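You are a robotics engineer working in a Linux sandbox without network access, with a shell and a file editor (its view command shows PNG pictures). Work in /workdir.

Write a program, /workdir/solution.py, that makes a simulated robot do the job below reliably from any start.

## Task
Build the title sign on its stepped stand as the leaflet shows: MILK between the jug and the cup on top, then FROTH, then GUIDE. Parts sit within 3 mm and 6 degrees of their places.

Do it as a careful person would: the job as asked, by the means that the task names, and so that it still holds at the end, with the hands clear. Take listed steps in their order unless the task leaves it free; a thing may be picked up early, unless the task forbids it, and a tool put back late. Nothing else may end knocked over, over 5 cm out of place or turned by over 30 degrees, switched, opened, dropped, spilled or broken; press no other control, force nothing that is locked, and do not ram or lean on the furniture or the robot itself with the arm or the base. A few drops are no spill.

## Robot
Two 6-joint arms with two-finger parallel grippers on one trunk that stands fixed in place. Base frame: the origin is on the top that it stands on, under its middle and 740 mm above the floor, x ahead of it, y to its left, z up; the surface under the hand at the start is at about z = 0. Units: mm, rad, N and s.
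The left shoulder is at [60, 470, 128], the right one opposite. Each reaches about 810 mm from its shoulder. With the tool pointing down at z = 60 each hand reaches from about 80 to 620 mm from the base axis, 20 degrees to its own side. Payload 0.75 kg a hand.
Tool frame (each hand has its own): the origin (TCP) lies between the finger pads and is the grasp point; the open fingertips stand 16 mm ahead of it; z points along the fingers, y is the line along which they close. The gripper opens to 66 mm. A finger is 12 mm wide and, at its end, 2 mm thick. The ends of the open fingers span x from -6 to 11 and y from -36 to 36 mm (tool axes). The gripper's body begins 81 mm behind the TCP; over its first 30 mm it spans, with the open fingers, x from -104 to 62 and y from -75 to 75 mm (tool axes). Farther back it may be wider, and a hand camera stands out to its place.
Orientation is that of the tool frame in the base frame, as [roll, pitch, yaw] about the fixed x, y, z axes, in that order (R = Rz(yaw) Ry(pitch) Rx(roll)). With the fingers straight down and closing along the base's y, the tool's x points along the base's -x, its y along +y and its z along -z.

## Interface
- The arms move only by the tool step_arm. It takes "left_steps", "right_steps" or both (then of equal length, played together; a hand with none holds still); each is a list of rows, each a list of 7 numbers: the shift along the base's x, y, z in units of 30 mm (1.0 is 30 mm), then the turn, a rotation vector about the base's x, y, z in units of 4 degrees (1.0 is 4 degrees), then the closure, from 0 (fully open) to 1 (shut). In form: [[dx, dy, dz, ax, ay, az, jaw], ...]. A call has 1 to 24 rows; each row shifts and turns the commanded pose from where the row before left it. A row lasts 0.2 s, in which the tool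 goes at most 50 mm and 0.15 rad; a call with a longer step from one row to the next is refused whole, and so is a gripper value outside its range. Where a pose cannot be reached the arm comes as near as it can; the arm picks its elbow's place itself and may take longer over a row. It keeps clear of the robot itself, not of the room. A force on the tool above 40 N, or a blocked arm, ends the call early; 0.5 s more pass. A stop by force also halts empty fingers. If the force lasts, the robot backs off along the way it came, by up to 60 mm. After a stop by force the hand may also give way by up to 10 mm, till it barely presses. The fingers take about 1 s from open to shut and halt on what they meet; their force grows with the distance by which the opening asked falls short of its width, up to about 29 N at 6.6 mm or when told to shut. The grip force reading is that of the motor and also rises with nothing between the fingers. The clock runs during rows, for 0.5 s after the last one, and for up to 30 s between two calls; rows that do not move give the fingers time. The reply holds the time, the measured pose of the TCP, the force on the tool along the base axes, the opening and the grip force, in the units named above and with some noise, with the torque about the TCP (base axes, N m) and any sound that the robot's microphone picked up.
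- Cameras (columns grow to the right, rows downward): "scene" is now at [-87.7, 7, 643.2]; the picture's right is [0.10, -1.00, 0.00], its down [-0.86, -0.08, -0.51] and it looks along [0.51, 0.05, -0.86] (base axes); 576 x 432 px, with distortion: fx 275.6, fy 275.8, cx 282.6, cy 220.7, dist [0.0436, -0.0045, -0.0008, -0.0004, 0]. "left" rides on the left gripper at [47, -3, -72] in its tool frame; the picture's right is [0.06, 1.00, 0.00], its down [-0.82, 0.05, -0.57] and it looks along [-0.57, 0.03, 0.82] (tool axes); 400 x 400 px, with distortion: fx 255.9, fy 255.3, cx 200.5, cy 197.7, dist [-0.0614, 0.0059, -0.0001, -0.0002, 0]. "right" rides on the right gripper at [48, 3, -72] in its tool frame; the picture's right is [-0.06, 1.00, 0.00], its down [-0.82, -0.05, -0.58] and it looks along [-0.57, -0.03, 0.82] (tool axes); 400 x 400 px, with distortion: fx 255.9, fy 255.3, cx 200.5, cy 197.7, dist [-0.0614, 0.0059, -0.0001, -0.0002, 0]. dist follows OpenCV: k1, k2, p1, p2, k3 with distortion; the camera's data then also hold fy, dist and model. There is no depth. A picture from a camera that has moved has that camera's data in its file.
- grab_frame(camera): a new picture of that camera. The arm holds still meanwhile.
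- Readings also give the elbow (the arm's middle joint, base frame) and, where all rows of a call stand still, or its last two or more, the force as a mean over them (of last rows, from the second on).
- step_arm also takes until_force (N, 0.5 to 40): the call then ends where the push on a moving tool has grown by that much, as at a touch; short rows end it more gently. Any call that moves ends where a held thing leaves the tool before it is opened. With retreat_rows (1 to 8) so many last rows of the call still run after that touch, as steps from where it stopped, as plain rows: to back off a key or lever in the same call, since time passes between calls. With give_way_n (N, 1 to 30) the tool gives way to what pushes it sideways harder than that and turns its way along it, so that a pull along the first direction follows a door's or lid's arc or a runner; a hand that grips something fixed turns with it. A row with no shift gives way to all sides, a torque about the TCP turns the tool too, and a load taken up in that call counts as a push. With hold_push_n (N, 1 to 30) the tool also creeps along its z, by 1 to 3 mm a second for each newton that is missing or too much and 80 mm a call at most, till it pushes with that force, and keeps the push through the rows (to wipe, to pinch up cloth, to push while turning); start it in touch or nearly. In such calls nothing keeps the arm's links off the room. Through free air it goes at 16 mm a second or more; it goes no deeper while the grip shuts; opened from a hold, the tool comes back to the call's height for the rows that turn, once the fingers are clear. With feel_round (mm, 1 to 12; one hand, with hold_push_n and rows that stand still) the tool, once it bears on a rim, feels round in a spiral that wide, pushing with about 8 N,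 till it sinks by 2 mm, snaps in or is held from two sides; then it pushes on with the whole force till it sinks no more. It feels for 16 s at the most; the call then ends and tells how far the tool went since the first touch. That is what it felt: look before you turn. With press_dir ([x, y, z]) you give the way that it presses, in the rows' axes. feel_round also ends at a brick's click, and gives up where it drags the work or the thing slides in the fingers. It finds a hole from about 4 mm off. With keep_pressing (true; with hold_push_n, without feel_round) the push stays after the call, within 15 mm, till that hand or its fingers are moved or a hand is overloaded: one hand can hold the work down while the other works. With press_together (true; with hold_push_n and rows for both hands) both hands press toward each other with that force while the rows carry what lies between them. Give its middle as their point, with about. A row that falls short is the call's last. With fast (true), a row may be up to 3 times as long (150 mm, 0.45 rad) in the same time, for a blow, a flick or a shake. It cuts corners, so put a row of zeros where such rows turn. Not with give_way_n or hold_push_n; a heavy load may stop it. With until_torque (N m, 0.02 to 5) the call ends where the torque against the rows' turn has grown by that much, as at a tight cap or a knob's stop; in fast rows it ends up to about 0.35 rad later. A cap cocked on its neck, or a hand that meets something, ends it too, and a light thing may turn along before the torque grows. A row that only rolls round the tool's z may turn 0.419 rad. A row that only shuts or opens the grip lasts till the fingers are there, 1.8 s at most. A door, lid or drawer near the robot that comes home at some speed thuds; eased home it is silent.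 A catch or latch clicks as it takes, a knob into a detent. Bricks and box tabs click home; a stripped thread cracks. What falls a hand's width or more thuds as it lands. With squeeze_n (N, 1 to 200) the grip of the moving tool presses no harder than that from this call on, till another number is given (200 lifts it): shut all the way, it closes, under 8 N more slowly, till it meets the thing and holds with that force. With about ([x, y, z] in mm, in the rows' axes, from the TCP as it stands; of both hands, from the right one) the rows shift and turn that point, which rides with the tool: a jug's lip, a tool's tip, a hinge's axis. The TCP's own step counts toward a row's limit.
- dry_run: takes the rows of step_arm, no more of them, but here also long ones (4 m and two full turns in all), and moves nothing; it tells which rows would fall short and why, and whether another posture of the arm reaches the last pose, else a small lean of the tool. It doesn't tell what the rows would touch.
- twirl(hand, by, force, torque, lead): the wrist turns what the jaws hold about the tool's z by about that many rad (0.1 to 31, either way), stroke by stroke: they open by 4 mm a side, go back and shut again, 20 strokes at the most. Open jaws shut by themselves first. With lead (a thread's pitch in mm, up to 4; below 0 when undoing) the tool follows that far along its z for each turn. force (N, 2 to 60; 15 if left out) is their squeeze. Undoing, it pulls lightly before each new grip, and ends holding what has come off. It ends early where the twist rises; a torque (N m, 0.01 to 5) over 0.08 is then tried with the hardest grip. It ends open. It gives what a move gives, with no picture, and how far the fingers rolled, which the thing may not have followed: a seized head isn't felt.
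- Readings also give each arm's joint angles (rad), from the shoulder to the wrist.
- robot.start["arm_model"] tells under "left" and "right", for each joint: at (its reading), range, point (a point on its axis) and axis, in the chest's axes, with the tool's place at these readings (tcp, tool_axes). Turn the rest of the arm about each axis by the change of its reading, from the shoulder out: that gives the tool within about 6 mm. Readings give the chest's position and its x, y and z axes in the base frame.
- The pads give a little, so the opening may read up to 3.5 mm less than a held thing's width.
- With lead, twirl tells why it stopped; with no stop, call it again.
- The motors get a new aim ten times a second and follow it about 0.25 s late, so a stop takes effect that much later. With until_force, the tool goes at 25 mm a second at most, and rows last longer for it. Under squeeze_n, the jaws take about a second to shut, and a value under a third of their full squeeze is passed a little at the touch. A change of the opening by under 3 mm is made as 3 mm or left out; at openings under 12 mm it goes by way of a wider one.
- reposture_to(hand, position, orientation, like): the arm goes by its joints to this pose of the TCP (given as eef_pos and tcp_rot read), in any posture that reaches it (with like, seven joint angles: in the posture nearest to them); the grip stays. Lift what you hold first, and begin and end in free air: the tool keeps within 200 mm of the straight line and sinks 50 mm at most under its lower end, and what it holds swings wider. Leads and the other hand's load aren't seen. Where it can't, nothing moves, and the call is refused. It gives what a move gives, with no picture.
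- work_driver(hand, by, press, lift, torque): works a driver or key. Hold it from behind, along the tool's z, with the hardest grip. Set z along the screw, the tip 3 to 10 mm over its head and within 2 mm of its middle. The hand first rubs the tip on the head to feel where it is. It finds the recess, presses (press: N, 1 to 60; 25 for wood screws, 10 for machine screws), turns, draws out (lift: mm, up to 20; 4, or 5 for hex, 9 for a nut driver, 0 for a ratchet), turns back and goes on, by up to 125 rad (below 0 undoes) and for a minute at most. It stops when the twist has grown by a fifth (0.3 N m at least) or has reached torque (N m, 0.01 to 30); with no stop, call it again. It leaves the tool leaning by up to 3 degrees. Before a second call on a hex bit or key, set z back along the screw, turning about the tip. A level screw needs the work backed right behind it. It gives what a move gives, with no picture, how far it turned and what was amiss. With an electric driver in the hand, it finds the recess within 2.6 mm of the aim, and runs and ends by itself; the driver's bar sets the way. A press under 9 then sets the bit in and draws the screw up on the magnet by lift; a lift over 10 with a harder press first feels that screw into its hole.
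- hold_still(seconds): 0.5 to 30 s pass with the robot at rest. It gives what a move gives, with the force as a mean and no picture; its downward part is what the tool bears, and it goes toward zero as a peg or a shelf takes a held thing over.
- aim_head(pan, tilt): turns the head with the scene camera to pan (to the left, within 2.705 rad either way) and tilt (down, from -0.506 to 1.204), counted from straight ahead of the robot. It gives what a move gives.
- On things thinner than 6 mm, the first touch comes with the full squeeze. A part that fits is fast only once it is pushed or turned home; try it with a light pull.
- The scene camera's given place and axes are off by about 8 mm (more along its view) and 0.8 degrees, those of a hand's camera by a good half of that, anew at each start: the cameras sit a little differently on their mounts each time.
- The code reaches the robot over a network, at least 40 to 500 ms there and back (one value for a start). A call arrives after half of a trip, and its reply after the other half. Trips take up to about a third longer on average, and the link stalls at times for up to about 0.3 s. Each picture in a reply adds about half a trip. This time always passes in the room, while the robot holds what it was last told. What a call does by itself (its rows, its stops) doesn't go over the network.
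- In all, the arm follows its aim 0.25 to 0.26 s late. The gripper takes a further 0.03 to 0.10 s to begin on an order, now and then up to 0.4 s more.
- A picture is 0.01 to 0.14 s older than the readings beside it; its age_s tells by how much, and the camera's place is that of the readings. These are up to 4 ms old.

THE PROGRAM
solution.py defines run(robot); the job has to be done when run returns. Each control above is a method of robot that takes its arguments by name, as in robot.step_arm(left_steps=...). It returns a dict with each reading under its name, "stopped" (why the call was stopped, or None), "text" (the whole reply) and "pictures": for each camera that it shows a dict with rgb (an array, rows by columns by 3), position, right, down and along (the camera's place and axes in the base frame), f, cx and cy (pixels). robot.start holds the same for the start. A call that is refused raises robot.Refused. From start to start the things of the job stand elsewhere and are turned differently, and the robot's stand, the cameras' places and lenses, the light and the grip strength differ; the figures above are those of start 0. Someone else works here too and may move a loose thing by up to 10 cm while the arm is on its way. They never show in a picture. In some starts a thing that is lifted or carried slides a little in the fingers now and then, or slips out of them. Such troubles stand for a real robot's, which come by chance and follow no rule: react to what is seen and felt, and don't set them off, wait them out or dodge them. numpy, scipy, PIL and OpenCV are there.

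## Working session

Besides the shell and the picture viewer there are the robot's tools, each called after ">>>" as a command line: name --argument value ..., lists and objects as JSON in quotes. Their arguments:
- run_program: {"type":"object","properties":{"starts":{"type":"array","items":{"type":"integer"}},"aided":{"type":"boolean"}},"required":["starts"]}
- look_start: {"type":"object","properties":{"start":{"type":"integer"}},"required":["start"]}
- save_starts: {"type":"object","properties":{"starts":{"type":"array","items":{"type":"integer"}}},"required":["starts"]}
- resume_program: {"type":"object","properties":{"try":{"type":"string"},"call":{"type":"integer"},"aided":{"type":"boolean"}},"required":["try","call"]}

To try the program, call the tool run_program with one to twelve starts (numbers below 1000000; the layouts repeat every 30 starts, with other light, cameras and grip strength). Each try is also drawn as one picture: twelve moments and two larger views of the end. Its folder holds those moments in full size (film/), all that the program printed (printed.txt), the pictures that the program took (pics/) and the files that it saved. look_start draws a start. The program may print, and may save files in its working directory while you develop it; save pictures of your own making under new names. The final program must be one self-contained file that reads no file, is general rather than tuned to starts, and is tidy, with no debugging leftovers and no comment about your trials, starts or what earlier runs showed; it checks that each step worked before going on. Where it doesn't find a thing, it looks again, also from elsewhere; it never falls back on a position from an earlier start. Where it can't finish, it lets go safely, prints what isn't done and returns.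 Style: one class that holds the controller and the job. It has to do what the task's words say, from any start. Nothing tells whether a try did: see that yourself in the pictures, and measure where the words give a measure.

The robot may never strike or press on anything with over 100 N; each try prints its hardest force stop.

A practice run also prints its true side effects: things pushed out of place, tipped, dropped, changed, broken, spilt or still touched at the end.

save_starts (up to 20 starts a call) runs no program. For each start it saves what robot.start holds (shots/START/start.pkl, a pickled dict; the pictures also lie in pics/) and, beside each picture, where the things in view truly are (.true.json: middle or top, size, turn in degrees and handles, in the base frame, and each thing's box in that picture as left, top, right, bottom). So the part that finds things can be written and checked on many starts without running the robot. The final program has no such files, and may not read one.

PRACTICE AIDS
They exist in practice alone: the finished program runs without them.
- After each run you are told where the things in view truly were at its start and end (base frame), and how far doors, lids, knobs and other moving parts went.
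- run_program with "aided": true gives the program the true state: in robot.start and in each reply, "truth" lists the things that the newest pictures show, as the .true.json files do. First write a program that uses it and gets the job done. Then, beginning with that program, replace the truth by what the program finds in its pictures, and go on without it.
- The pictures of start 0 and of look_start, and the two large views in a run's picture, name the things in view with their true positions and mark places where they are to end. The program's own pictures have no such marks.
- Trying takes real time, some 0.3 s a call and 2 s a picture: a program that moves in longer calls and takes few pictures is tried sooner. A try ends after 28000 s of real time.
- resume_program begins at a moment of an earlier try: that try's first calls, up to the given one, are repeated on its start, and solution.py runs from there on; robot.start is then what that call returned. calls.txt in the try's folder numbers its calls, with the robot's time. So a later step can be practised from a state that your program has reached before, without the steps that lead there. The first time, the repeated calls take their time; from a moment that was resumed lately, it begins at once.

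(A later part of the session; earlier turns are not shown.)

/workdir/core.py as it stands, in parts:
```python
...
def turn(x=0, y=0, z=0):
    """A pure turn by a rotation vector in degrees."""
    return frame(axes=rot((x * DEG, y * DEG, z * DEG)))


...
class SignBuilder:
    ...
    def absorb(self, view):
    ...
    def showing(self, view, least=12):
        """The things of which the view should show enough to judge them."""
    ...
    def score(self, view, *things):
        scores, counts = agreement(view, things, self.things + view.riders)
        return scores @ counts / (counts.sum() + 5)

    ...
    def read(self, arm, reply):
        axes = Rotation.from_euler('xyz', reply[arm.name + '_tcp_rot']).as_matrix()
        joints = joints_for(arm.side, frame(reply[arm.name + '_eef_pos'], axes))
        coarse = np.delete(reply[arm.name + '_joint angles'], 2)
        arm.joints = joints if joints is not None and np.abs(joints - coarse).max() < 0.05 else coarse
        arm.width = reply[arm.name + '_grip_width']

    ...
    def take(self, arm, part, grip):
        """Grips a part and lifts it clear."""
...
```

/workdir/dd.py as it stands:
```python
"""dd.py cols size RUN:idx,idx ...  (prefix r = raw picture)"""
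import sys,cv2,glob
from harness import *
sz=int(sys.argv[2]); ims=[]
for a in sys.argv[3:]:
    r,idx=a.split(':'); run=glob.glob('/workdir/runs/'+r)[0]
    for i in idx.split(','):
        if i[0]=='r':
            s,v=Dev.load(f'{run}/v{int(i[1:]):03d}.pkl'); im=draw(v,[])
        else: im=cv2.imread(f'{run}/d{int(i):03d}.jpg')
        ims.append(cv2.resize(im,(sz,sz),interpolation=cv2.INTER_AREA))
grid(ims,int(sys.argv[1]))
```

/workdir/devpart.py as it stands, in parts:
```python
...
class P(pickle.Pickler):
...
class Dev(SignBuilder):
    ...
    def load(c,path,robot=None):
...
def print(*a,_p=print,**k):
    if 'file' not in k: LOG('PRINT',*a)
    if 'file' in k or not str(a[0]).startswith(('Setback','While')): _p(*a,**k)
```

View /workdir/tmp/a.png

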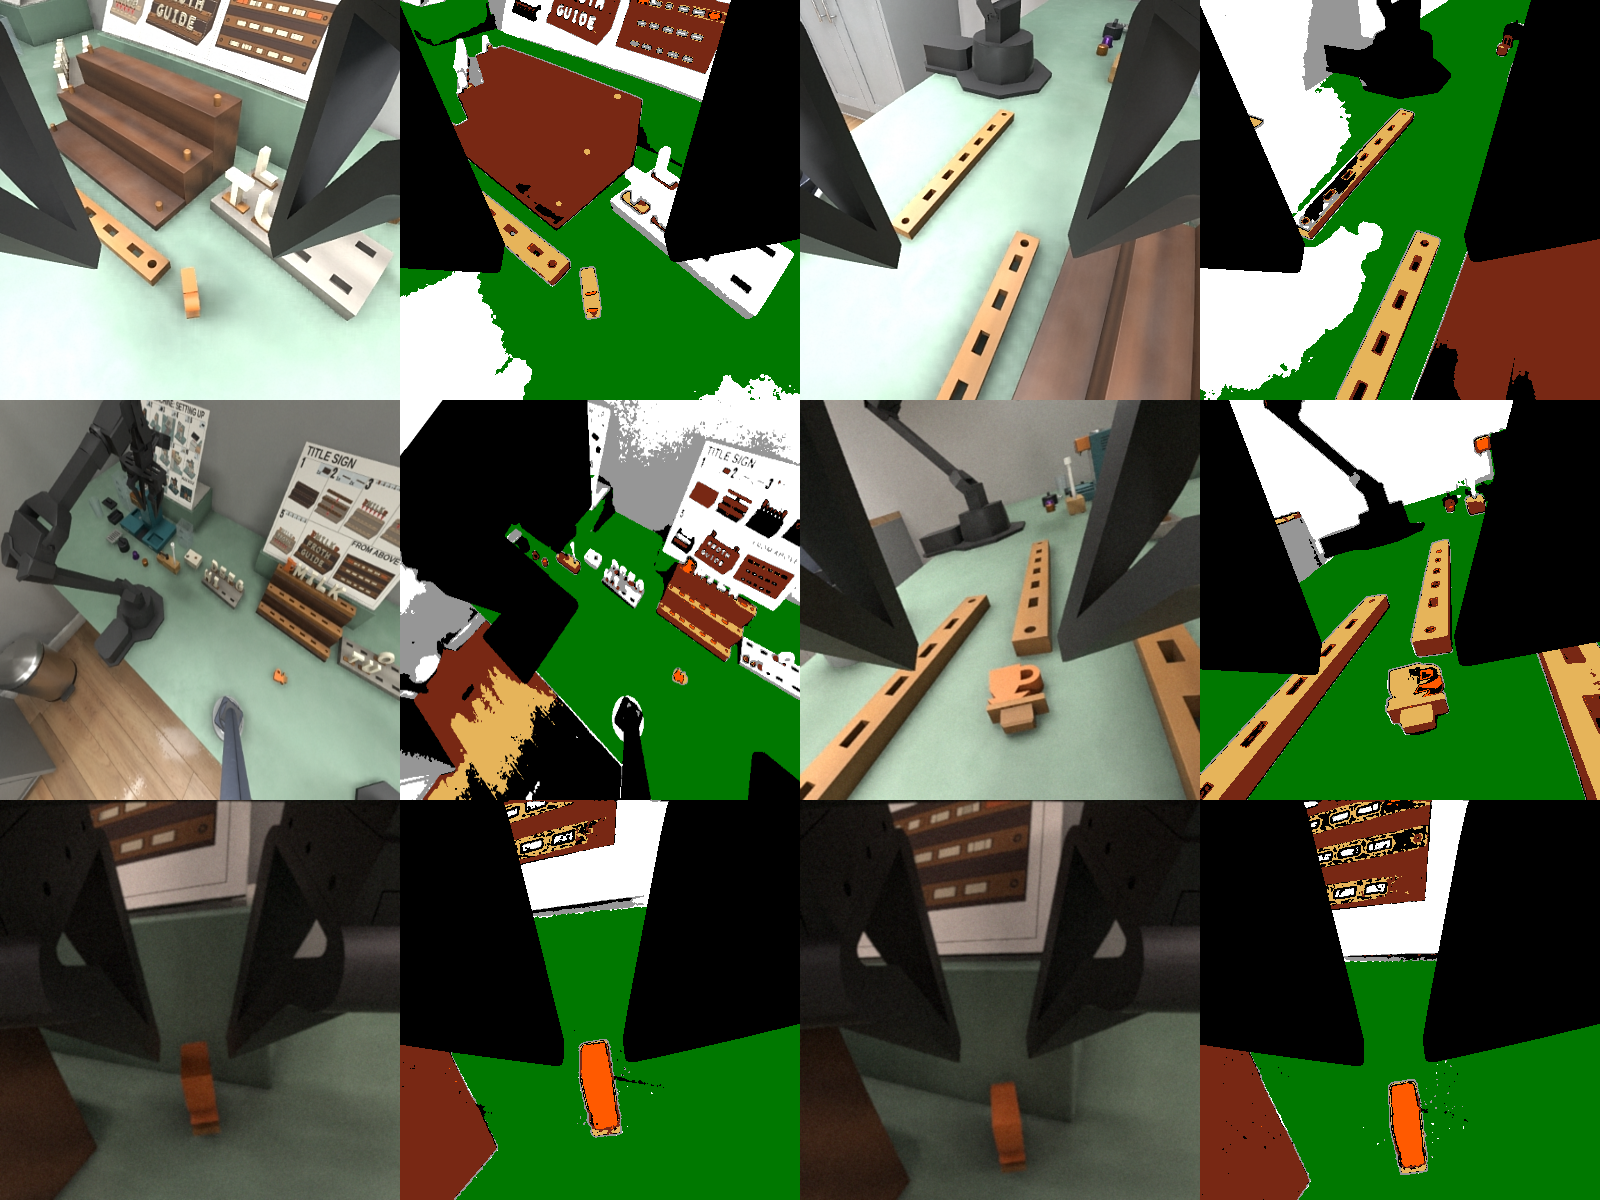

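```bash
cd /workdir && cat > t64.py <<'E'
import glob,re,numpy as np
rows=[]
for f in sorted(glob.glob('runs/02[0128]_*/log.txt')):
    L=open(f).read().split('\n'); take=None; view=0
    for i,l in enumerate(L):
        w=l.split()
        if not w: continue
        if w[0]=='view': view=w[1]; name=w[3]
        if w[0]=='take': take=(w[1],np.array(re.search(r'\((\S+) (\S+) (\S+) y(\S+) t(\S+)\)',l).groups(),float))
        if w[0]=='confirm' and not w[1].startswith(('rail','stand')) and name=='take':
            sc=float(w[4]); rows.append(sc)
            if sc<.53:
                nxt=next((x for x in L[i:] if x.strip().startswith('+ '+w[1]+' ')),'') if sc<=.5 else ''
                print(f[5:-8],view,w[1],w[2],sc,take[1],nxt.strip())
print(len(rows),np.percentile(rows,[1,2,5,10,50]))
E
python t64.py; python - <<'E'
import pickle,numpy as np,cv2
for k in ('scene','left','right'):
    b=[];s=[]
    for n in range(100):
        im=pickle.load(open('/workdir/shots/%d/start.pkl'%n,'rb'))['pictures'][k]['rgb']; b.append(np.median(im[...,1])); s.append((im.max(2)>=253).mean())
    print(k,np.percentile(b,[0,5,25,50,75,95,100]),np.percentile(s,[50,90,95,100]).round(3))
E
python dd.py 4 400 028_start122:5,6,7,65 028_start85:32,33,34,36 028_start124:5,6,7,230
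```

```text
020_start1035 45 I 0.51 0.51 [409. 247.  20. -78.   0.] 
020_start1035 111 G 0.49 0.5 [482. 169.  21. -77.   0.] 
020_start5 420 R 0.04 0.04 [383. 433.  11. 180.   0.] 
021_start26 109 R 0.49 0.49 [ 468. -476.   11.  -25.    0.] + R (468 -476 11 y-25 t0)
022_start43 194 E 0.51 0.51 [ 545.  218.   21. -131.    0.] 
028_start121 30 cup 0.52 0.52 [ 511. -280.   11. -103.    0.] 
028_start122 65 L 0.48 0.49 [ 445. -239.   20.  -86.    0.] + L (445 -239 21 y-85 t0)
028_start124 125 cup 0.49 0.47 [ 493. -282.   11.   25.    0.] + cup (494 -282 10 y26 t1)
028_start124 172 cup 0.50 0.52 [ 494. -282.   11.   25.    1.] 
028_start124 173 cup 0.43 0.43 [ 494. -282.   11.   25.    1.] + cup (494 -281 11 y25 t0)
028_start124 185 cup 0.44 0.46 [ 494. -282.   11.   24.    0.] + cup (494 -281 11 y26 t0)
028_start124 198 cup 0.45 0.46 [ 494. -281.   11.   25.    0.] + cup (494 -281 11 y26 t0)
028_start124 211 cup 0.50 0.5 [ 494. -281.   11.   26.    0.] 
028_start85 71 I 0.52 0.51 [441. 171.  20. -57.   0.] 
1594 [0.53 0.58 0.62 0.66 0.78]
scene [ 98.   102.95 111.   118.   131.5  152.15 179.  ] [0.    0.007 0.026 0.118]
left [ 82.    87.    97.75 107.   118.   140.4  166.  ] [0.    0.015 0.029 0.06 ]
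right [ 66.    77.    88.75 112.   130.25 148.05 176.  ] [0.    0.004 0.028 0.067]
```

View /workdir/tmp/a.png

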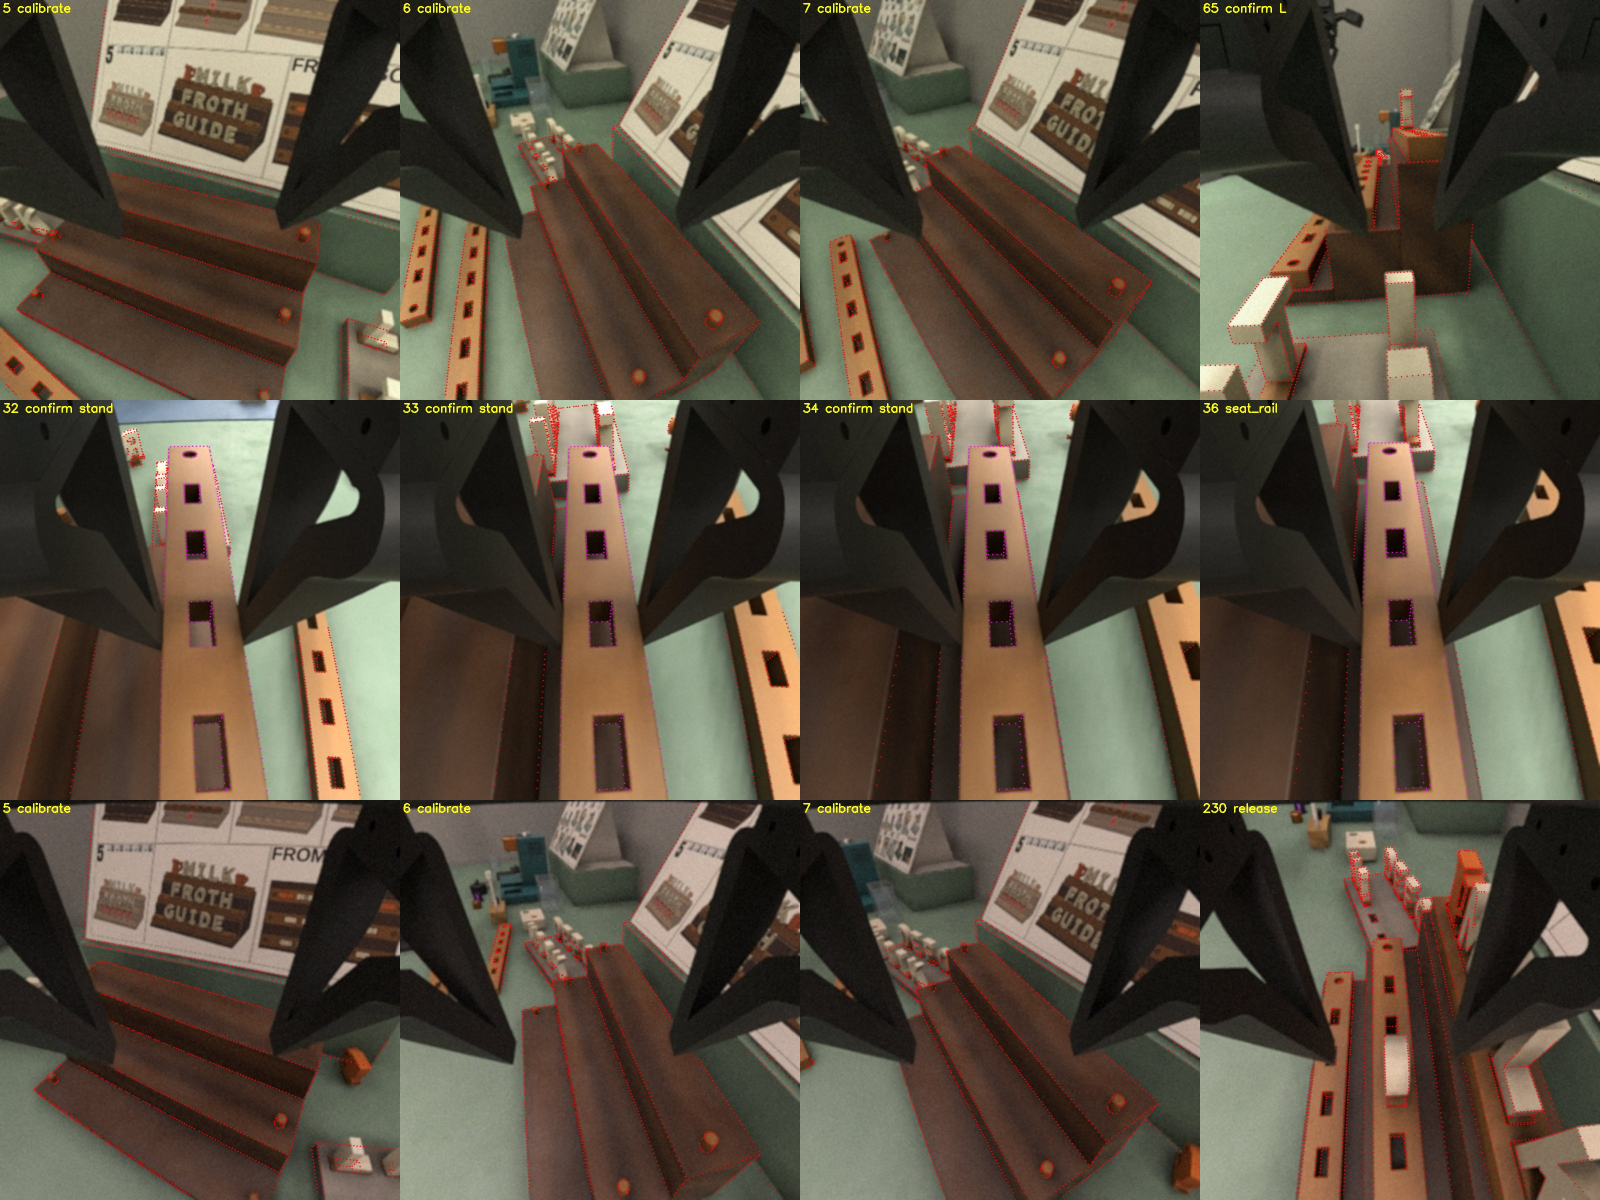

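```bash
cd /workdir && awk '/PLAN c67/,/misfit rail5/' runs/028_start85/log.txt | grep -v "press9" | cut -c1-150 | sed -n '1,32p;52,100p'
```

```text
PLAN c67 t184 (2, None) rail5 right final cost 0.0 f-1 lean 0 at [0. 0. 5.] cpu 0.8
     take rail5 right (157 -175 -0 y-72 t0) w28 cost 0.0 
  view 29 r take c69 t191 sc 0.75 [-0.2  0.3  1.  -0.  -0.2  0.1] low:
     confirm rail5 0.77 -> 0.77 own 0.77
     settle [ 0.  -0.4  1. ] 1
  view 30 r take c71 t193 sc 0.72 [ 0.3 -0.1  0.5 -0.   0.1  0. ] low:
     confirm rail5 0.76 -> 0.76 own 0.76
     settle [-0.5 -0.2 -0.2] 1
     settle [-0.   0.9  0.5] 1
     shut 27.3
  view 31 r take c76 t200 sc 0.80 [ 0.1 -0.1 -0.2 -0.  -0.  -0. ] low:
     held 0.77 [ 0.1 -0.1 -0.2  0.3 -0.1 -0.1]
  view 32 r check c78 t204 sc 0.77 [-0.  -0.6  0.1 -0.1  0.3  0.1] low:
     held 0.76 [0.  0.  0.  0.1 0.  0. ]
     confirm stand 0.61 -> 0.61 own 0.61
  view 33 r check c80 t206 sc 0.67 [-0.  -0.2  0.2  0.   0.2  0. ] low: stand 0.48/86
     held 0.79 [-0.   0.   0.1  0.1  0.  -0. ]
     confirm stand 0.45 -> 0.45 own 0.45
  view 34 r check c82 t210 sc 0.67 [ 0.  -0.1  0.1  0.1  0.1  0. ] low: stand 0.44/80
     held 0.68 [ 0.   0.1  0.   0.2 -0.   0. ]
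     confirm stand 0.42 -> 0.64 own 0.64
     settle [0.5 0.4 0.1] 2
     press1 [-0.  0.  5.] -> [-2.8  3.  13.1  4.3  0.5  0.1]
     press1 [0.  0.  6.9] -> [-2.9  3.8 12.4  3.8  0.7  0.4]
  view 35 r seat_rail c97 t252 sc 0.70 [ 0.   0.1 -0.4  0.   0.1  0. ] low:
     held 0.69 [ 0.3  0.2  0.5  0.3 -0.7  0. ]
  view 36 r seat_rail c99 t255 sc 0.67 [ 0.1  0.1 -0.6  0.   0.2  0.1] low: M 0.43/40
     held 0.69 [-0.1  0.1  0.1  0.2  0.1 -0. ]
  view 37 r check c101 t257 sc 0.71 [ 0.   0.2 -0.1 -0.   0.1  0.1] low: M 0.47/47
     held 0.70 [-0.  -0.   0.1 -0.1  0.1  0. ]
     confirm stand 0.63 -> 0.63 own 0.63
     settle [-0.2 -0.4 -0.6] 2
     settle [ 0.2 -0.6  0.4] 1
     press1 [-0. -0.  5.] -> [ 0.1  0.  13.1  4.7 -0.   0. ]
     press1 [ 0.  -0.   6.8] -> [-3.3 -0.1 12.8  4.   0.5  0.4]
  view 44 r seat_rail c152 t391 sc 0.75 [ 0. -0.  0. -0.  0. -0.] low:
     held 0.70 [ 0.1  0.1  0.4  0.5 -0.5 -0.2]
  view 45 r seat_rail c154 t394 sc 0.72 [-0.3 -0.1 -0.3 -0.  -0.  -0.1] low: stand 0.49/86
     held 0.72 [-0.1 -0.1  0.2 -0.4  0.2 -0.1]
PRINT Setback: the rail does not go over its pegs
  view 46 h head_survey c158 t403 sc 0.78 [-0.4 -0.  -0.1 -0.   0.   0. ] low:
  view 47 h head_survey c160 t407 sc 0.80 [ 0.   0.1 -0.  -0.   0.1 -0. ] low:
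  view 48 h head_survey c162 t411 sc 0.79 [ 0.1 -0.2  0.6  0.  -0.1  0. ] low:
  view 49 r recover c163 t411 sc 0.79 [ 0.2 -0.4 -0.2  0.1  0.2 -0.1] low:
     held 0.81 [-0.1 -0.2 -2.8 -0.9  0.   0.1]
PLAN c163 t411 (2, None) rail5 right final cost 10.0 f-1 lean 0 at [-1.  0.  4.] cpu 0.4
  view 50 r check c165 t419 sc 0.78 [-0.3 -0.3  0.2 -0.   0.1  0.1] low:
     held 0.76 [ 0.1 -0.1 -0.  -0.1 -0.1 -0. ]
     confirm stand 0.71 -> 0.71 own 0.71
  view 51 r check c167 t422 sc 0.71 [-0.3 -0.2  0.1 -0.   0.  -0. ] low:
     held 0.78 [-0.   0.   0.1  0.1  0.  -0. ]
     confirm stand 0.49 -> 0.50 own 0.50
  view 52 r check c169 t425 sc 0.77 [-0.2 -0.2  0.6 -0.   0.1  0.1] low:
     held 0.68 [-0.  -0.1  0.2 -0.2  0.  -0. ]
     confirm stand 0.71 -> 0.71 own 0.71
     settle [ 0.2 -0.7  1.5] 4
     press1 [-0. -0.  5.] -> [-0.3  1.6 12.   4.   0.   0.2]
     press1 [-0. -0. -3.] -> [ 0.4 -0.5  0.5  3.1 -0.1 -0.2]
  view 53 r seat_rail c184 t463 sc 0.77 [ 0.1  0.  -0.1  0.1  0.1  0.1] low:
     held 0.72 [0.2 0.2 0.3 0.4 0.1 0.2]
  view 54 r release c188 t469 sc 0.70 [-0.2 -0.1  0.4 -0.  -0.  -0.1] low:
     misfit rail5 0.80 [-0.  0.  0. -0. -0.  0.] False
PLAN c670 t1389 (2, 0) G left final cost 4.4 f-1 lean 20 at [-10.   0.  24.] cpu 0.6
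     take G left (513 161 20 y-58 t0) w12 cost 3.5 
  view 193 l take c672 t1395 sc 0.62 [ 0.   0.2 -0.2 -0.  -0.1 -0. ] low: stand 0.25/31
     confirm G 0.68 -> 0.68 own 0.68
     settle [ 0.9 -1.6  1.2] 1
  view 194 l take c674 t1397 sc 0.63 [-0.1  0.1 -0.   0.  -0.1  0. ] low:
     confirm G 0.63 -> 0.63 own 0.63
     settle [-0.9 -0.3 -2. ] 1
     settle [0.2 0.9 0.9] 1
     shut 11.2
  view 195 l take c679 t1404 sc 0.66 [-0.   0.3 -0.3 -0.  -0.   0. ] low: stand 0.24/32
     held 0.61 [-0.5 -0.1  0.1 -0.2  0.2  0.1]
  view 196 l check c681 t1408 sc 0.65 [-0.3  0.   0.1  0.  -0.1  0. ] low: rail5 0.48/69 D 0.44/58
     held 0.59 [-0.2  0.3 -0.   0.2  0.3  0.1]
     confirm stand 0.65 -> 0.65 own 0.75
  view 197 l check c683 t1412 sc 0.66 [ 0.   0.2 -0.1  0.   0.  -0. ] low:
     held 0.53 [ 0.2 -0.2  0.  -0.2 -0.3 -0.1]
     confirm rail5 0.65 -> 0.65 own 0.73
  view 198 l check c685 t1415 sc 0.61 [ 0.2 -0.2 -0.2  0.   0.1 -0. ] low: rail5 0.40/74
```

```bash
cd /workdir && cat > t65.py <<'E'
from harness import *
rs=np.random.RandomState(0)
for run in ('028_start124','028_start122','028_start85','028_start123','028_start120','028_start132'):
    out=[]
    F=sorted(glob.glob('runs/%s/v*.pkl'%run))[4:200:7]
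    for f in F:
        s,v=Dev.load(f); s.__class__=SignBuilder
        if v.arm is None or v.arm.name!='right': continue
        s.absorb(v); th=s.showing(v)
        if not th: continue
        b=np.percentile(v.image.mean(2)[v.mask==0],[50,75]); row=list(b); P=v.pose; im=v.image
        for g in (1,np.clip(150/b[1],1,2),'sqrt'):
            v.image=im*g if g!='sqrt' else 24*np.sqrt(im+12)
            v.pose=P; a=s.score(v,*th); w=[]
            for ang in (0,1.5,3,4.5):
                v.pose=P@turn(x=1.2*np.cos(ang),y=1.2*np.sin(ang)); w.append(s.score(v,*th))
            row+=[a,np.mean(w)]
        out.append(row)
    o=np.array(out); print(run,len(o),o.mean(0),'min',o[:,2::2].min(0))
E
python t65.py
```

```text
028_start124 17 [ 84.78 111.41   0.63   0.19   0.69   0.23   0.66   0.23] min [0.51 0.58 0.58]
028_start122 15 [106.49 134.18   0.64   0.21   0.66   0.23   0.65   0.24] min [0.56 0.58 0.58]
028_start85 17 [121.39 156.22   0.71   0.24   0.72   0.24   0.71   0.25] min [0.61 0.61 0.64]
028_start123 14 [169.95 209.62   0.82   0.24   0.82   0.24   0.82   0.25] min [0.79 0.79 0.79]
028_start120 11 [112.45 143.48   0.76   0.23   0.77   0.24   0.78   0.26] min [0.71 0.72 0.73]
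028_start132 14 [111.19 146.83   0.72   0.25   0.73   0.25   0.73   0.27] min [0.63 0.66 0.69]
```

```bash
cd /workdir; ls; wc -l src/*.py; cat build.sh; cat tmp/p1.py; cat t63.py
```

```text
__pycache__
ba.py
build.sh
core.py
dd.py
dev.py
devpart.py
ds.py
ev_held.py
exp_insert.py
glyphs.py
harness.py
hj.py
hv.py
kin.py
lib.py
log.txt
main_drop.py
main_full.py
main_hand.py
main_inject.py
main_resume.py
main_survey.py
mk_held.py
pics
runs
sheet.py
shots
solution.py
src
st.py
start0
t1.py
t10.py
t11.py
t12.py
t13.py
t14.py
t15.py
t16.py
t17.py
t18.py
t19.py
t2.py
t20.py
t21.py
t22.py
t23.py
t24.py
t25.py
t26.py
t27.py
t28.py
t29.py
t3.py
t30.py
t31.py
t32.py
t33.py
t34.py
t35.py
t36.py
t37.py
t38.py
t39.py
t4.py
t40.py
t41.py
t42.py
t43.py
t44.py
t45.py
t46.py
t47.py
t48.py
t49.py
t5.py
t50.py
t51.py
t52.py
t53.py
t54.py
t55.py
t56.py
t57.py
t58.py
t59.py
t6.py
t60.py
t61.py
t62.py
t63.py
t64.py
t65.py
t7.py
t8.py
t9.py
tmp
trk.py
vis.py
    96 src/a_geometry.py
   197 src/b_shapes.py
   317 src/c_vision.py
   255 src/d_find.py
   142 src/e_arm.py
   131 src/f_plan.py
   489 src/g_core.py
   225 src/h_survey.py
   145 src/i_plan.py
   214 src/j_handle.py
   123 src/k_job.py
  2334 total
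#!/bin/bash
# core.py = the real program; solution.py = core + dev hooks + main ($1)
cd /workdir && cat src/[a-z]_*.py > core.py
if [ -n "$1" ]; then cat core.py devpart.py $1 > solution.py; fi
import re
def sub(f,a,b,n=1):
    p='/workdir/src/'+f; s=open(p).read(); assert s.count(a)>=1,(f,a); assert n==0 or s.count(a)==n,(f,a,s.count(a)); open(p,'w').write(s.replace(a,b))
def between(f,a,b,new):
    p='/workdir/src/'+f; s=open(p).read(); i=s.index(a); j=s.index(b,i+1) if b else len(s); open(p,'w').write(s[:i]+new+s[j:])
from harness import *
import sys
ims=[]
for a in sys.argv[1:]:
    d,i=a.split(':'); s,v=Dev.load('runs/%s/v%03d.pkl'%(d,int(i))); s.__class__=SignBuilder; s.absorb(v)
    m=paint_masks(v); im=v.rgb[:,:,::-1].copy(); o=im*0
    for k,c in (('green',(0,120,0)),('blue',(160,60,0)),('pale',(150,150,150)),('tan',(90,180,230)),('brown',(20,40,120)),('orange',(0,90,255)),('white',(255,255,255))): o[m[k]]=c
    ims+=[cv2.resize(x[::-1,::-1] if x.shape[1]==400 else x,(400,400)) for x in (im,o)]
    print(a,v.table_tint,[(g.paint,g.place.round().tolist(),round(g.merit,1)) for g in sightings(v,s.things)][:6])
grid(ims,4)
```

```bash
cd /workdir; cat src/a_geometry.py src/b_shapes.py
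```

```text
"""Builds the MILK / FROTH / GUIDE sign on its stepped stand.

The head camera gives a rough map of the table. The hand cameras refine it by
fitting the edges of known shapes, and the same fits calibrate the arms. Each
part is looked at before it is taken, in the hand, and after it is put down.

Lengths are in mm. A pose is a 4 x 4 matrix. A part's x runs to the reader's
right, its y away from the reader and its z up.
"""
from collections import Counter
from functools import lru_cache
from itertools import product
from types import SimpleNamespace as Record

import cv2
import numpy as np
from numpy.linalg import inv, norm
from scipy.optimize import least_squares, linear_sum_assignment
from scipy.spatial.transform import Rotation

DEG = np.pi / 180
UP = np.array([0, 0, 1.0])


# ---------------------------------------------------------------- poses

def unit(v):
    return v / np.maximum(norm(v, axis=-1, keepdims=True), 1e-9)


def rot(vector):
    return cv2.Rodrigues(np.array(vector, float))[0]


def frame(place=(0, 0, 0), axes=None):
    pose = np.eye(4)
    pose[:3, 3] = place
    if axes is not None:
        pose[:3, :3] = axes
    return pose


def turn(x=0, y=0, z=0):
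    """A pure turn by a rotation vector in degrees."""
    return frame(axes=rot((x * DEG, y * DEG, z * DEG)))


def shift(x=0, y=0, z=0):
    return frame((x, y, z))


def level(x, y, z, yaw):
    return shift(x, y, z) @ turn(z=yaw)


def heading(pose):
    return np.arctan2(pose[1, 0], pose[0, 0]) / DEG


def apply(pose, points):
    return np.asarray(points) @ pose[:3, :3].T + pose[:3, 3]


def nudge(pose, step):
    """Shifts a pose and turns it about its own origin, in the outer axes."""
    return frame(pose[:3, 3] + step[:3], rot(step[3:]) @ pose[:3, :3])


def gap(to, start):
    """The nudge that takes start to `to`."""
    spin = Rotation.from_matrix(to[:3, :3] @ start[:3, :3].T).as_rotvec()
    return np.r_[to[:3, 3] - start[:3, 3], spin]


def apart(a, b):
    """Distance and angle (degrees) between two poses."""
    step = gap(a, b)
    return norm(step[:3]), norm(step[3:]) / DEG


def spread(pose, place, angle):
    """Covariance of a nudge, from deviations (mm, degrees) in the pose's axes."""
    axes = np.kron(np.eye(2), pose[:3, :3])
    sigma = np.r_[np.broadcast_to(place, 3), np.broadcast_to(angle, 3) * DEG]
    return axes * sigma ** 2 @ axes.T


def lattice(*axes):
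    return np.stack(np.meshgrid(*axes, indexing='ij'), -1).reshape(-1, len(axes))


def steps(reach, step):
    count = int(round(reach / step))
    return np.arange(-count, count + 1) * float(step)


# ---------------------------------------------------------------- shapes

def rect(u, v, width, height):
    return [(u + a * width / 2, v + b * height / 2)
            for a, b in ((-1, -1), (1, -1), (1, 1), (-1, 1))]


def arc(u, v, a, b, start=0, end=360, count=16):
    t = np.linspace(start, end, count, endpoint=abs(end - start) < 360) * DEG
    return list(zip(u + a * np.cos(t), v + b * np.sin(t)))


def mirrored(half, middle=()):
    return half + list(middle) + [(-x, z) for x, z in half[::-1]]


FOOT, TAB, THICK = 4, 11, 12
RAIL_HEIGHT, RACK_HEIGHT, PEG_X, SLOT_PITCH, RACK_PITCH = 16, 20, 128, 41, 46
STEP_SEATS = ((47, 106), (-5, 60), (-57, 14))
ROWS = (('jug', 'M', 'I', 'L', 'K', 'cup'), tuple('FROTH'), tuple('GUIDE'))
GLYPHS = {
    'D': [[(-15, 42), (-15, 0)] + arc(-2, 21, 17, 21, -90, 90, 11),
          [(-7, 34), (-7, 8)] + arc(-2, 21, 9, 13, -90, 90, 11)],
    'E': [[(-13, 42), (-13, 0), (14, 0), (14, 8), (-5, 8), (-5, 17), (10, 17),
           (10, 25), (-5, 25), (-5, 34), (14, 34), (14, 42)]],
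    'F': [[(-13, 42), (-13, 0), (-5, 0), (-5, 17), (10, 17), (10, 25), (-5, 25),
           (-5, 34), (14, 34), (14, 42)]],
    'G': [arc(0, 21, 16.3, 21, 47, 316, 17)
          + [(16, 8), (16, 23), (1, 23), (1, 15), (7.4, 15)]
          + arc(0, 21, 8, 13.2, 320, 47, 15)],
    'H': [mirrored([(7, 17), (7, 0), (15, 0), (15, 42), (7, 42), (7, 25)])],
    'I': [mirrored([(9, 0), (9, 8), (4, 8), (4, 34), (9, 34), (9, 42)])],
    'K': [[(-15, 0), (-7, 0), (-7, 14.2), (-3.3, 17), (7.3, 0), (16.8, 0), (2.2, 24),
           (16.4, 42), (6.4, 42), (-7, 26.3), (-7, 42), (-15, 42)]],
    'L': [[(-13, 0), (14, 0), (14, 8), (-5, 8), (-5, 42), (-13, 42)]],
    'M': [mirrored([(1.8, 8), (9, 24.5), (9, 0), (17, 0), (17, 42), (8, 42)], [(0, 24)])],
    'O': [arc(0, 21, 16.2, 21, count=24), arc(0, 21, 8, 13.2, count=20)],
    'R': [[(-15, 42), (-15, 0), (-7, 0), (-7, 16.4), (-2.3, 16.4), (6.5, 0), (15.8, 0),
           (6.5, 17.6)] + arc(1.1, 29.2, 13.2, 12.8, -50, 90, 8),
          [(-7, 34.1), (-7, 24.3)] + arc(1.1, 29.2, 4.9, 4.9, -90, 90, 8)],
    'T': [mirrored([(4, 0), (4, 34), (15, 34), (15, 42)])],
    'U': [[(-15, 42)] + arc(0, 14.7, 15, 14.7, 180, 360, 13) + [(15, 42), (7, 42)]
          + arc(0, 14.7, 7, 6.9, 360, 180, 9) + [(-7, 42)]],
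    'jug': [[(-16, 0), (7, 0), (6.6, 10), (17, 15), (17, 36), (3, 36), (2.7, 40),
             (-4.8, 40), (-17.3, 42), (-12.3, 31)],
            [(4, 32), (12.8, 32), (12.9, 17.5), (5.5, 13.7)]],
    'cup': [[(-14, 0), (2, 0), (4, 2.5), (-0.4, 3.7), (3, 9.7), (8, 9.5), (12, 10.7),
             (15.8, 13.8), (16.8, 18), (15.8, 22.2), (12.5, 25.8), (8, 27), (5, 27),
             (5, 30), (-17, 30), (-16, 12), (-11.7, 3.7), (-16, 2.5)],
            [(4.6, 23), (8, 23), (11.6, 21.4), (12.7, 18), (11.4, 15), (8, 13.5),
             (4.1, 13.7)]],
}
SYMMETRIC = tuple('HIMOTU')
PAINTED = {'white': [kind for kind in GLYPHS if len(kind) == 1], 'orange': ['jug', 'cup']}
INVENTORY = Counter(sum(ROWS, ()), stand=1, leaflet=1, rack=2, rail5=2, rail6=1)
PRISM_AXES = {'x': np.eye(3)[[1, 2, 0]], 'y': np.eye(3)[[0, 2, 1]], 'z': np.eye(3)}


def prism(loops, axis, start, end, paint):
    """An outline with holes, drawn out along an axis."""
    rings = []
    for number, loop in enumerate(loops):
        a = np.array(loop, float)
        b = np.roll(a, -1, 0)
        anticlockwise = np.sum(a[:, 0] * b[:, 1] - a[:, 1] * b[:, 0]) > 0
        rings.append(a if anticlockwise == (number == 0) else a[::-1])
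    a = np.vstack(rings)
    return Record(rings=rings, a=a, b=np.vstack([np.roll(r, -1, 0) for r in rings]),
                  axes=PRISM_AXES[axis], paint=paint,
                  low=np.r_[a.min(0), start], high=np.r_[a.max(0), end])


def inside(solid, points):
    """Which points of the prism's plane lie on its material."""
    a, b = solid.a, solid.b
    u, v = points[:, :1], points[:, 1:2]
    rise = np.where(b[:, 1] == a[:, 1], 1e-9, b[:, 1] - a[:, 1])
    crossing = a[:, 0] + (v - a[:, 1]) * (b[:, 0] - a[:, 0]) / rise
    return (((a[:, 1] > v) != (b[:, 1] > v)) & (u < crossing)).sum(1) % 2 == 1


SHARP, HOLLOW, ROUNDED = range(3)


def make_shape(prisms, spacing, boxes=None):
    """Samples the edges of a set of prisms, and boxes them for clearance tests."""
    rows = []

    def add(solid, p, q, normal_a, normal_b, kind):
        length = norm(q - p)
        count = max(1, int(round(length / spacing - 0.01)))
        for t in (np.arange(count) + 0.5) / count:
            vectors = np.array([p + t * (q - p), (q - p) / length, normal_a, normal_b])
            rows.append(np.r_[(vectors @ solid.axes).ravel(), kind, length / count])

    for solid in prisms:
        start, end = solid.low[2], solid.high[2]
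        for ring in solid.rings:
            way = unit(np.roll(ring, -1, 0) - ring)
            normal = np.c_[way[:, 1], -way[:, 0], np.zeros(len(way))]
            for i, (p, q) in enumerate(zip(ring, np.roll(ring, -1, 0))):
                for depth, facing in ((start, -1), (end, 1)):
                    add(solid, np.r_[p, depth], np.r_[q, depth], normal[i],
                        (0, 0, facing), SHARP)
                convex = way[i - 1, 0] * way[i, 1] > way[i - 1, 1] * way[i, 0]
                smooth = way[i - 1] @ way[i] > 0.85
                if convex or not smooth:
                    add(solid, np.r_[p, start], np.r_[p, end], normal[i - 1], normal[i],
                        ROUNDED if smooth else SHARP if convex else HOLLOW)
    rows = np.array(rows)
    if boxes is None:
        boxes = [(solid.low @ solid.axes, solid.high @ solid.axes) for solid in prisms]
    boxes = np.array(boxes, float)
    low, high = boxes[:, 0].min(0), boxes[:, 1].max(0)
    return Record(prisms=prisms, points=rows[:, :3], ways=rows[:, 3:6],
                  normal_a=rows[:, 6:9], normal_b=rows[:, 9:12], kind=rows[:, 12],
                  span=rows[:, 13], boxes=boxes, low=low, high=high, middle=(low + high) / 2,
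                  radius=norm(high - low) / 2)


def piece_shape(name):
    loops = [[(x, z + FOOT) for x, z in loop] for loop in GLYPHS[name]]
    half = THICK / 2
    return make_shape([prism(loops, 'y', -half, half, 'white' if len(name) == 1 else 'orange'),
                       prism([rect(0, 0, 34, THICK)], 'z', 0, FOOT, 'tan'),
                       prism([rect(0, 0, 18, 8)], 'z', -TAB, 0, 'tan')], 1.5)


def slot_x(index, count):
    return (index - (count - 1) / 2) * SLOT_PITCH


def rail_shape(count):
    holes = [rect(slot_x(i, count), 0, 19, 9) for i in range(count)]
    holes += [arc(x, 0, 4.7, 4.7) for x in (-PEG_X, PEG_X)]
    return make_shape([prism([rect(0, 0, 280, 27.8)] + holes, 'z', 0.3, RAIL_HEIGHT, 'tan')], 2.5)


RACK_SEATS = [((i - 1.5) * RACK_PITCH, y) for y in (28, -28) for i in range(4)]


def rack_shape():
    holes = [rect(x, y, 20.6, 10.2) for x, y in RACK_SEATS]
    return make_shape([prism([rect(0, 0, 188, 92)] + holes, 'z', 2, RACK_HEIGHT, 'grey')], 3)


def stand_shape():
    side = [(-78, 2), (78, 2), (78, 106), (26, 106), (26, 60), (-26, 60), (-26, 14), (-78, 14)]
    prisms = [prism([side], 'x', -142, 142, 'brown')]
    boxes = [((-142, front, 0), (142, 78, top)) for front, top in ((26, 106), (-26, 60), (-78, 14))]
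    for (y, z), x in product(STEP_SEATS, (-PEG_X, PEG_X)):
        prisms.append(prism([arc(x, y, 4, 4)], 'z', z, z + 11.5, 'tan'))
        boxes.append(((x - 4, y - 4, z), (x + 4, y + 4, z + 12)))
    return make_shape(prisms, 3, boxes)


def leaflet_shape():
    """The leaflet leaning back on its riser; the origin lies under its lower edge."""
    sheet = [(0, 106), (3, 106), (154, 365), (151, 366)]
    boxes = [((-221, -8, 0), (221, 210, 102))]
    backs = (0, 4, 8, 13, 18, 24, 32, 42, 55, 70, 90, 115, 151)
    boxes += [((-212, a, 100), (212, 190, 106 + 1.73 * b)) for a, b in zip(backs, backs[1:])]
    return make_shape([prism([sheet], 'x', -210, 210, 'paper'),
                       prism([rect(0, 101, 440, 212)], 'z', 0, 100, 'green')], 5, boxes)


SHAPES = {name: piece_shape(name) for name in GLYPHS}
SHAPES.update(rail5=rail_shape(5), rail6=rail_shape(6), rack=rack_shape(), stand=stand_shape(),
              leaflet=leaflet_shape())


def make_thing(kind, pose, parent=None):
    """A thing on the map. It is carried along when its parent is moved."""
    return Record(kind=kind, shape=SHAPES[kind], pose=pose, parent=parent, state=None)


def obstacle(pose, *boxes):
    """Something to keep clear of, given as boxes."""
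    boxes = np.array(boxes, float)
    return Record(kind='obstacle', pose=pose,
                  shape=Record(boxes=boxes, low=boxes[:, 0].min(0), high=boxes[:, 1].max(0)))


def ancestry(thing):
    while thing is not None:
        yield thing
        thing = thing.parent


def among(thing, things):
    return any(thing is other for other in things)


def middle(thing):
    return apply(thing.pose, thing.shape.middle)
```

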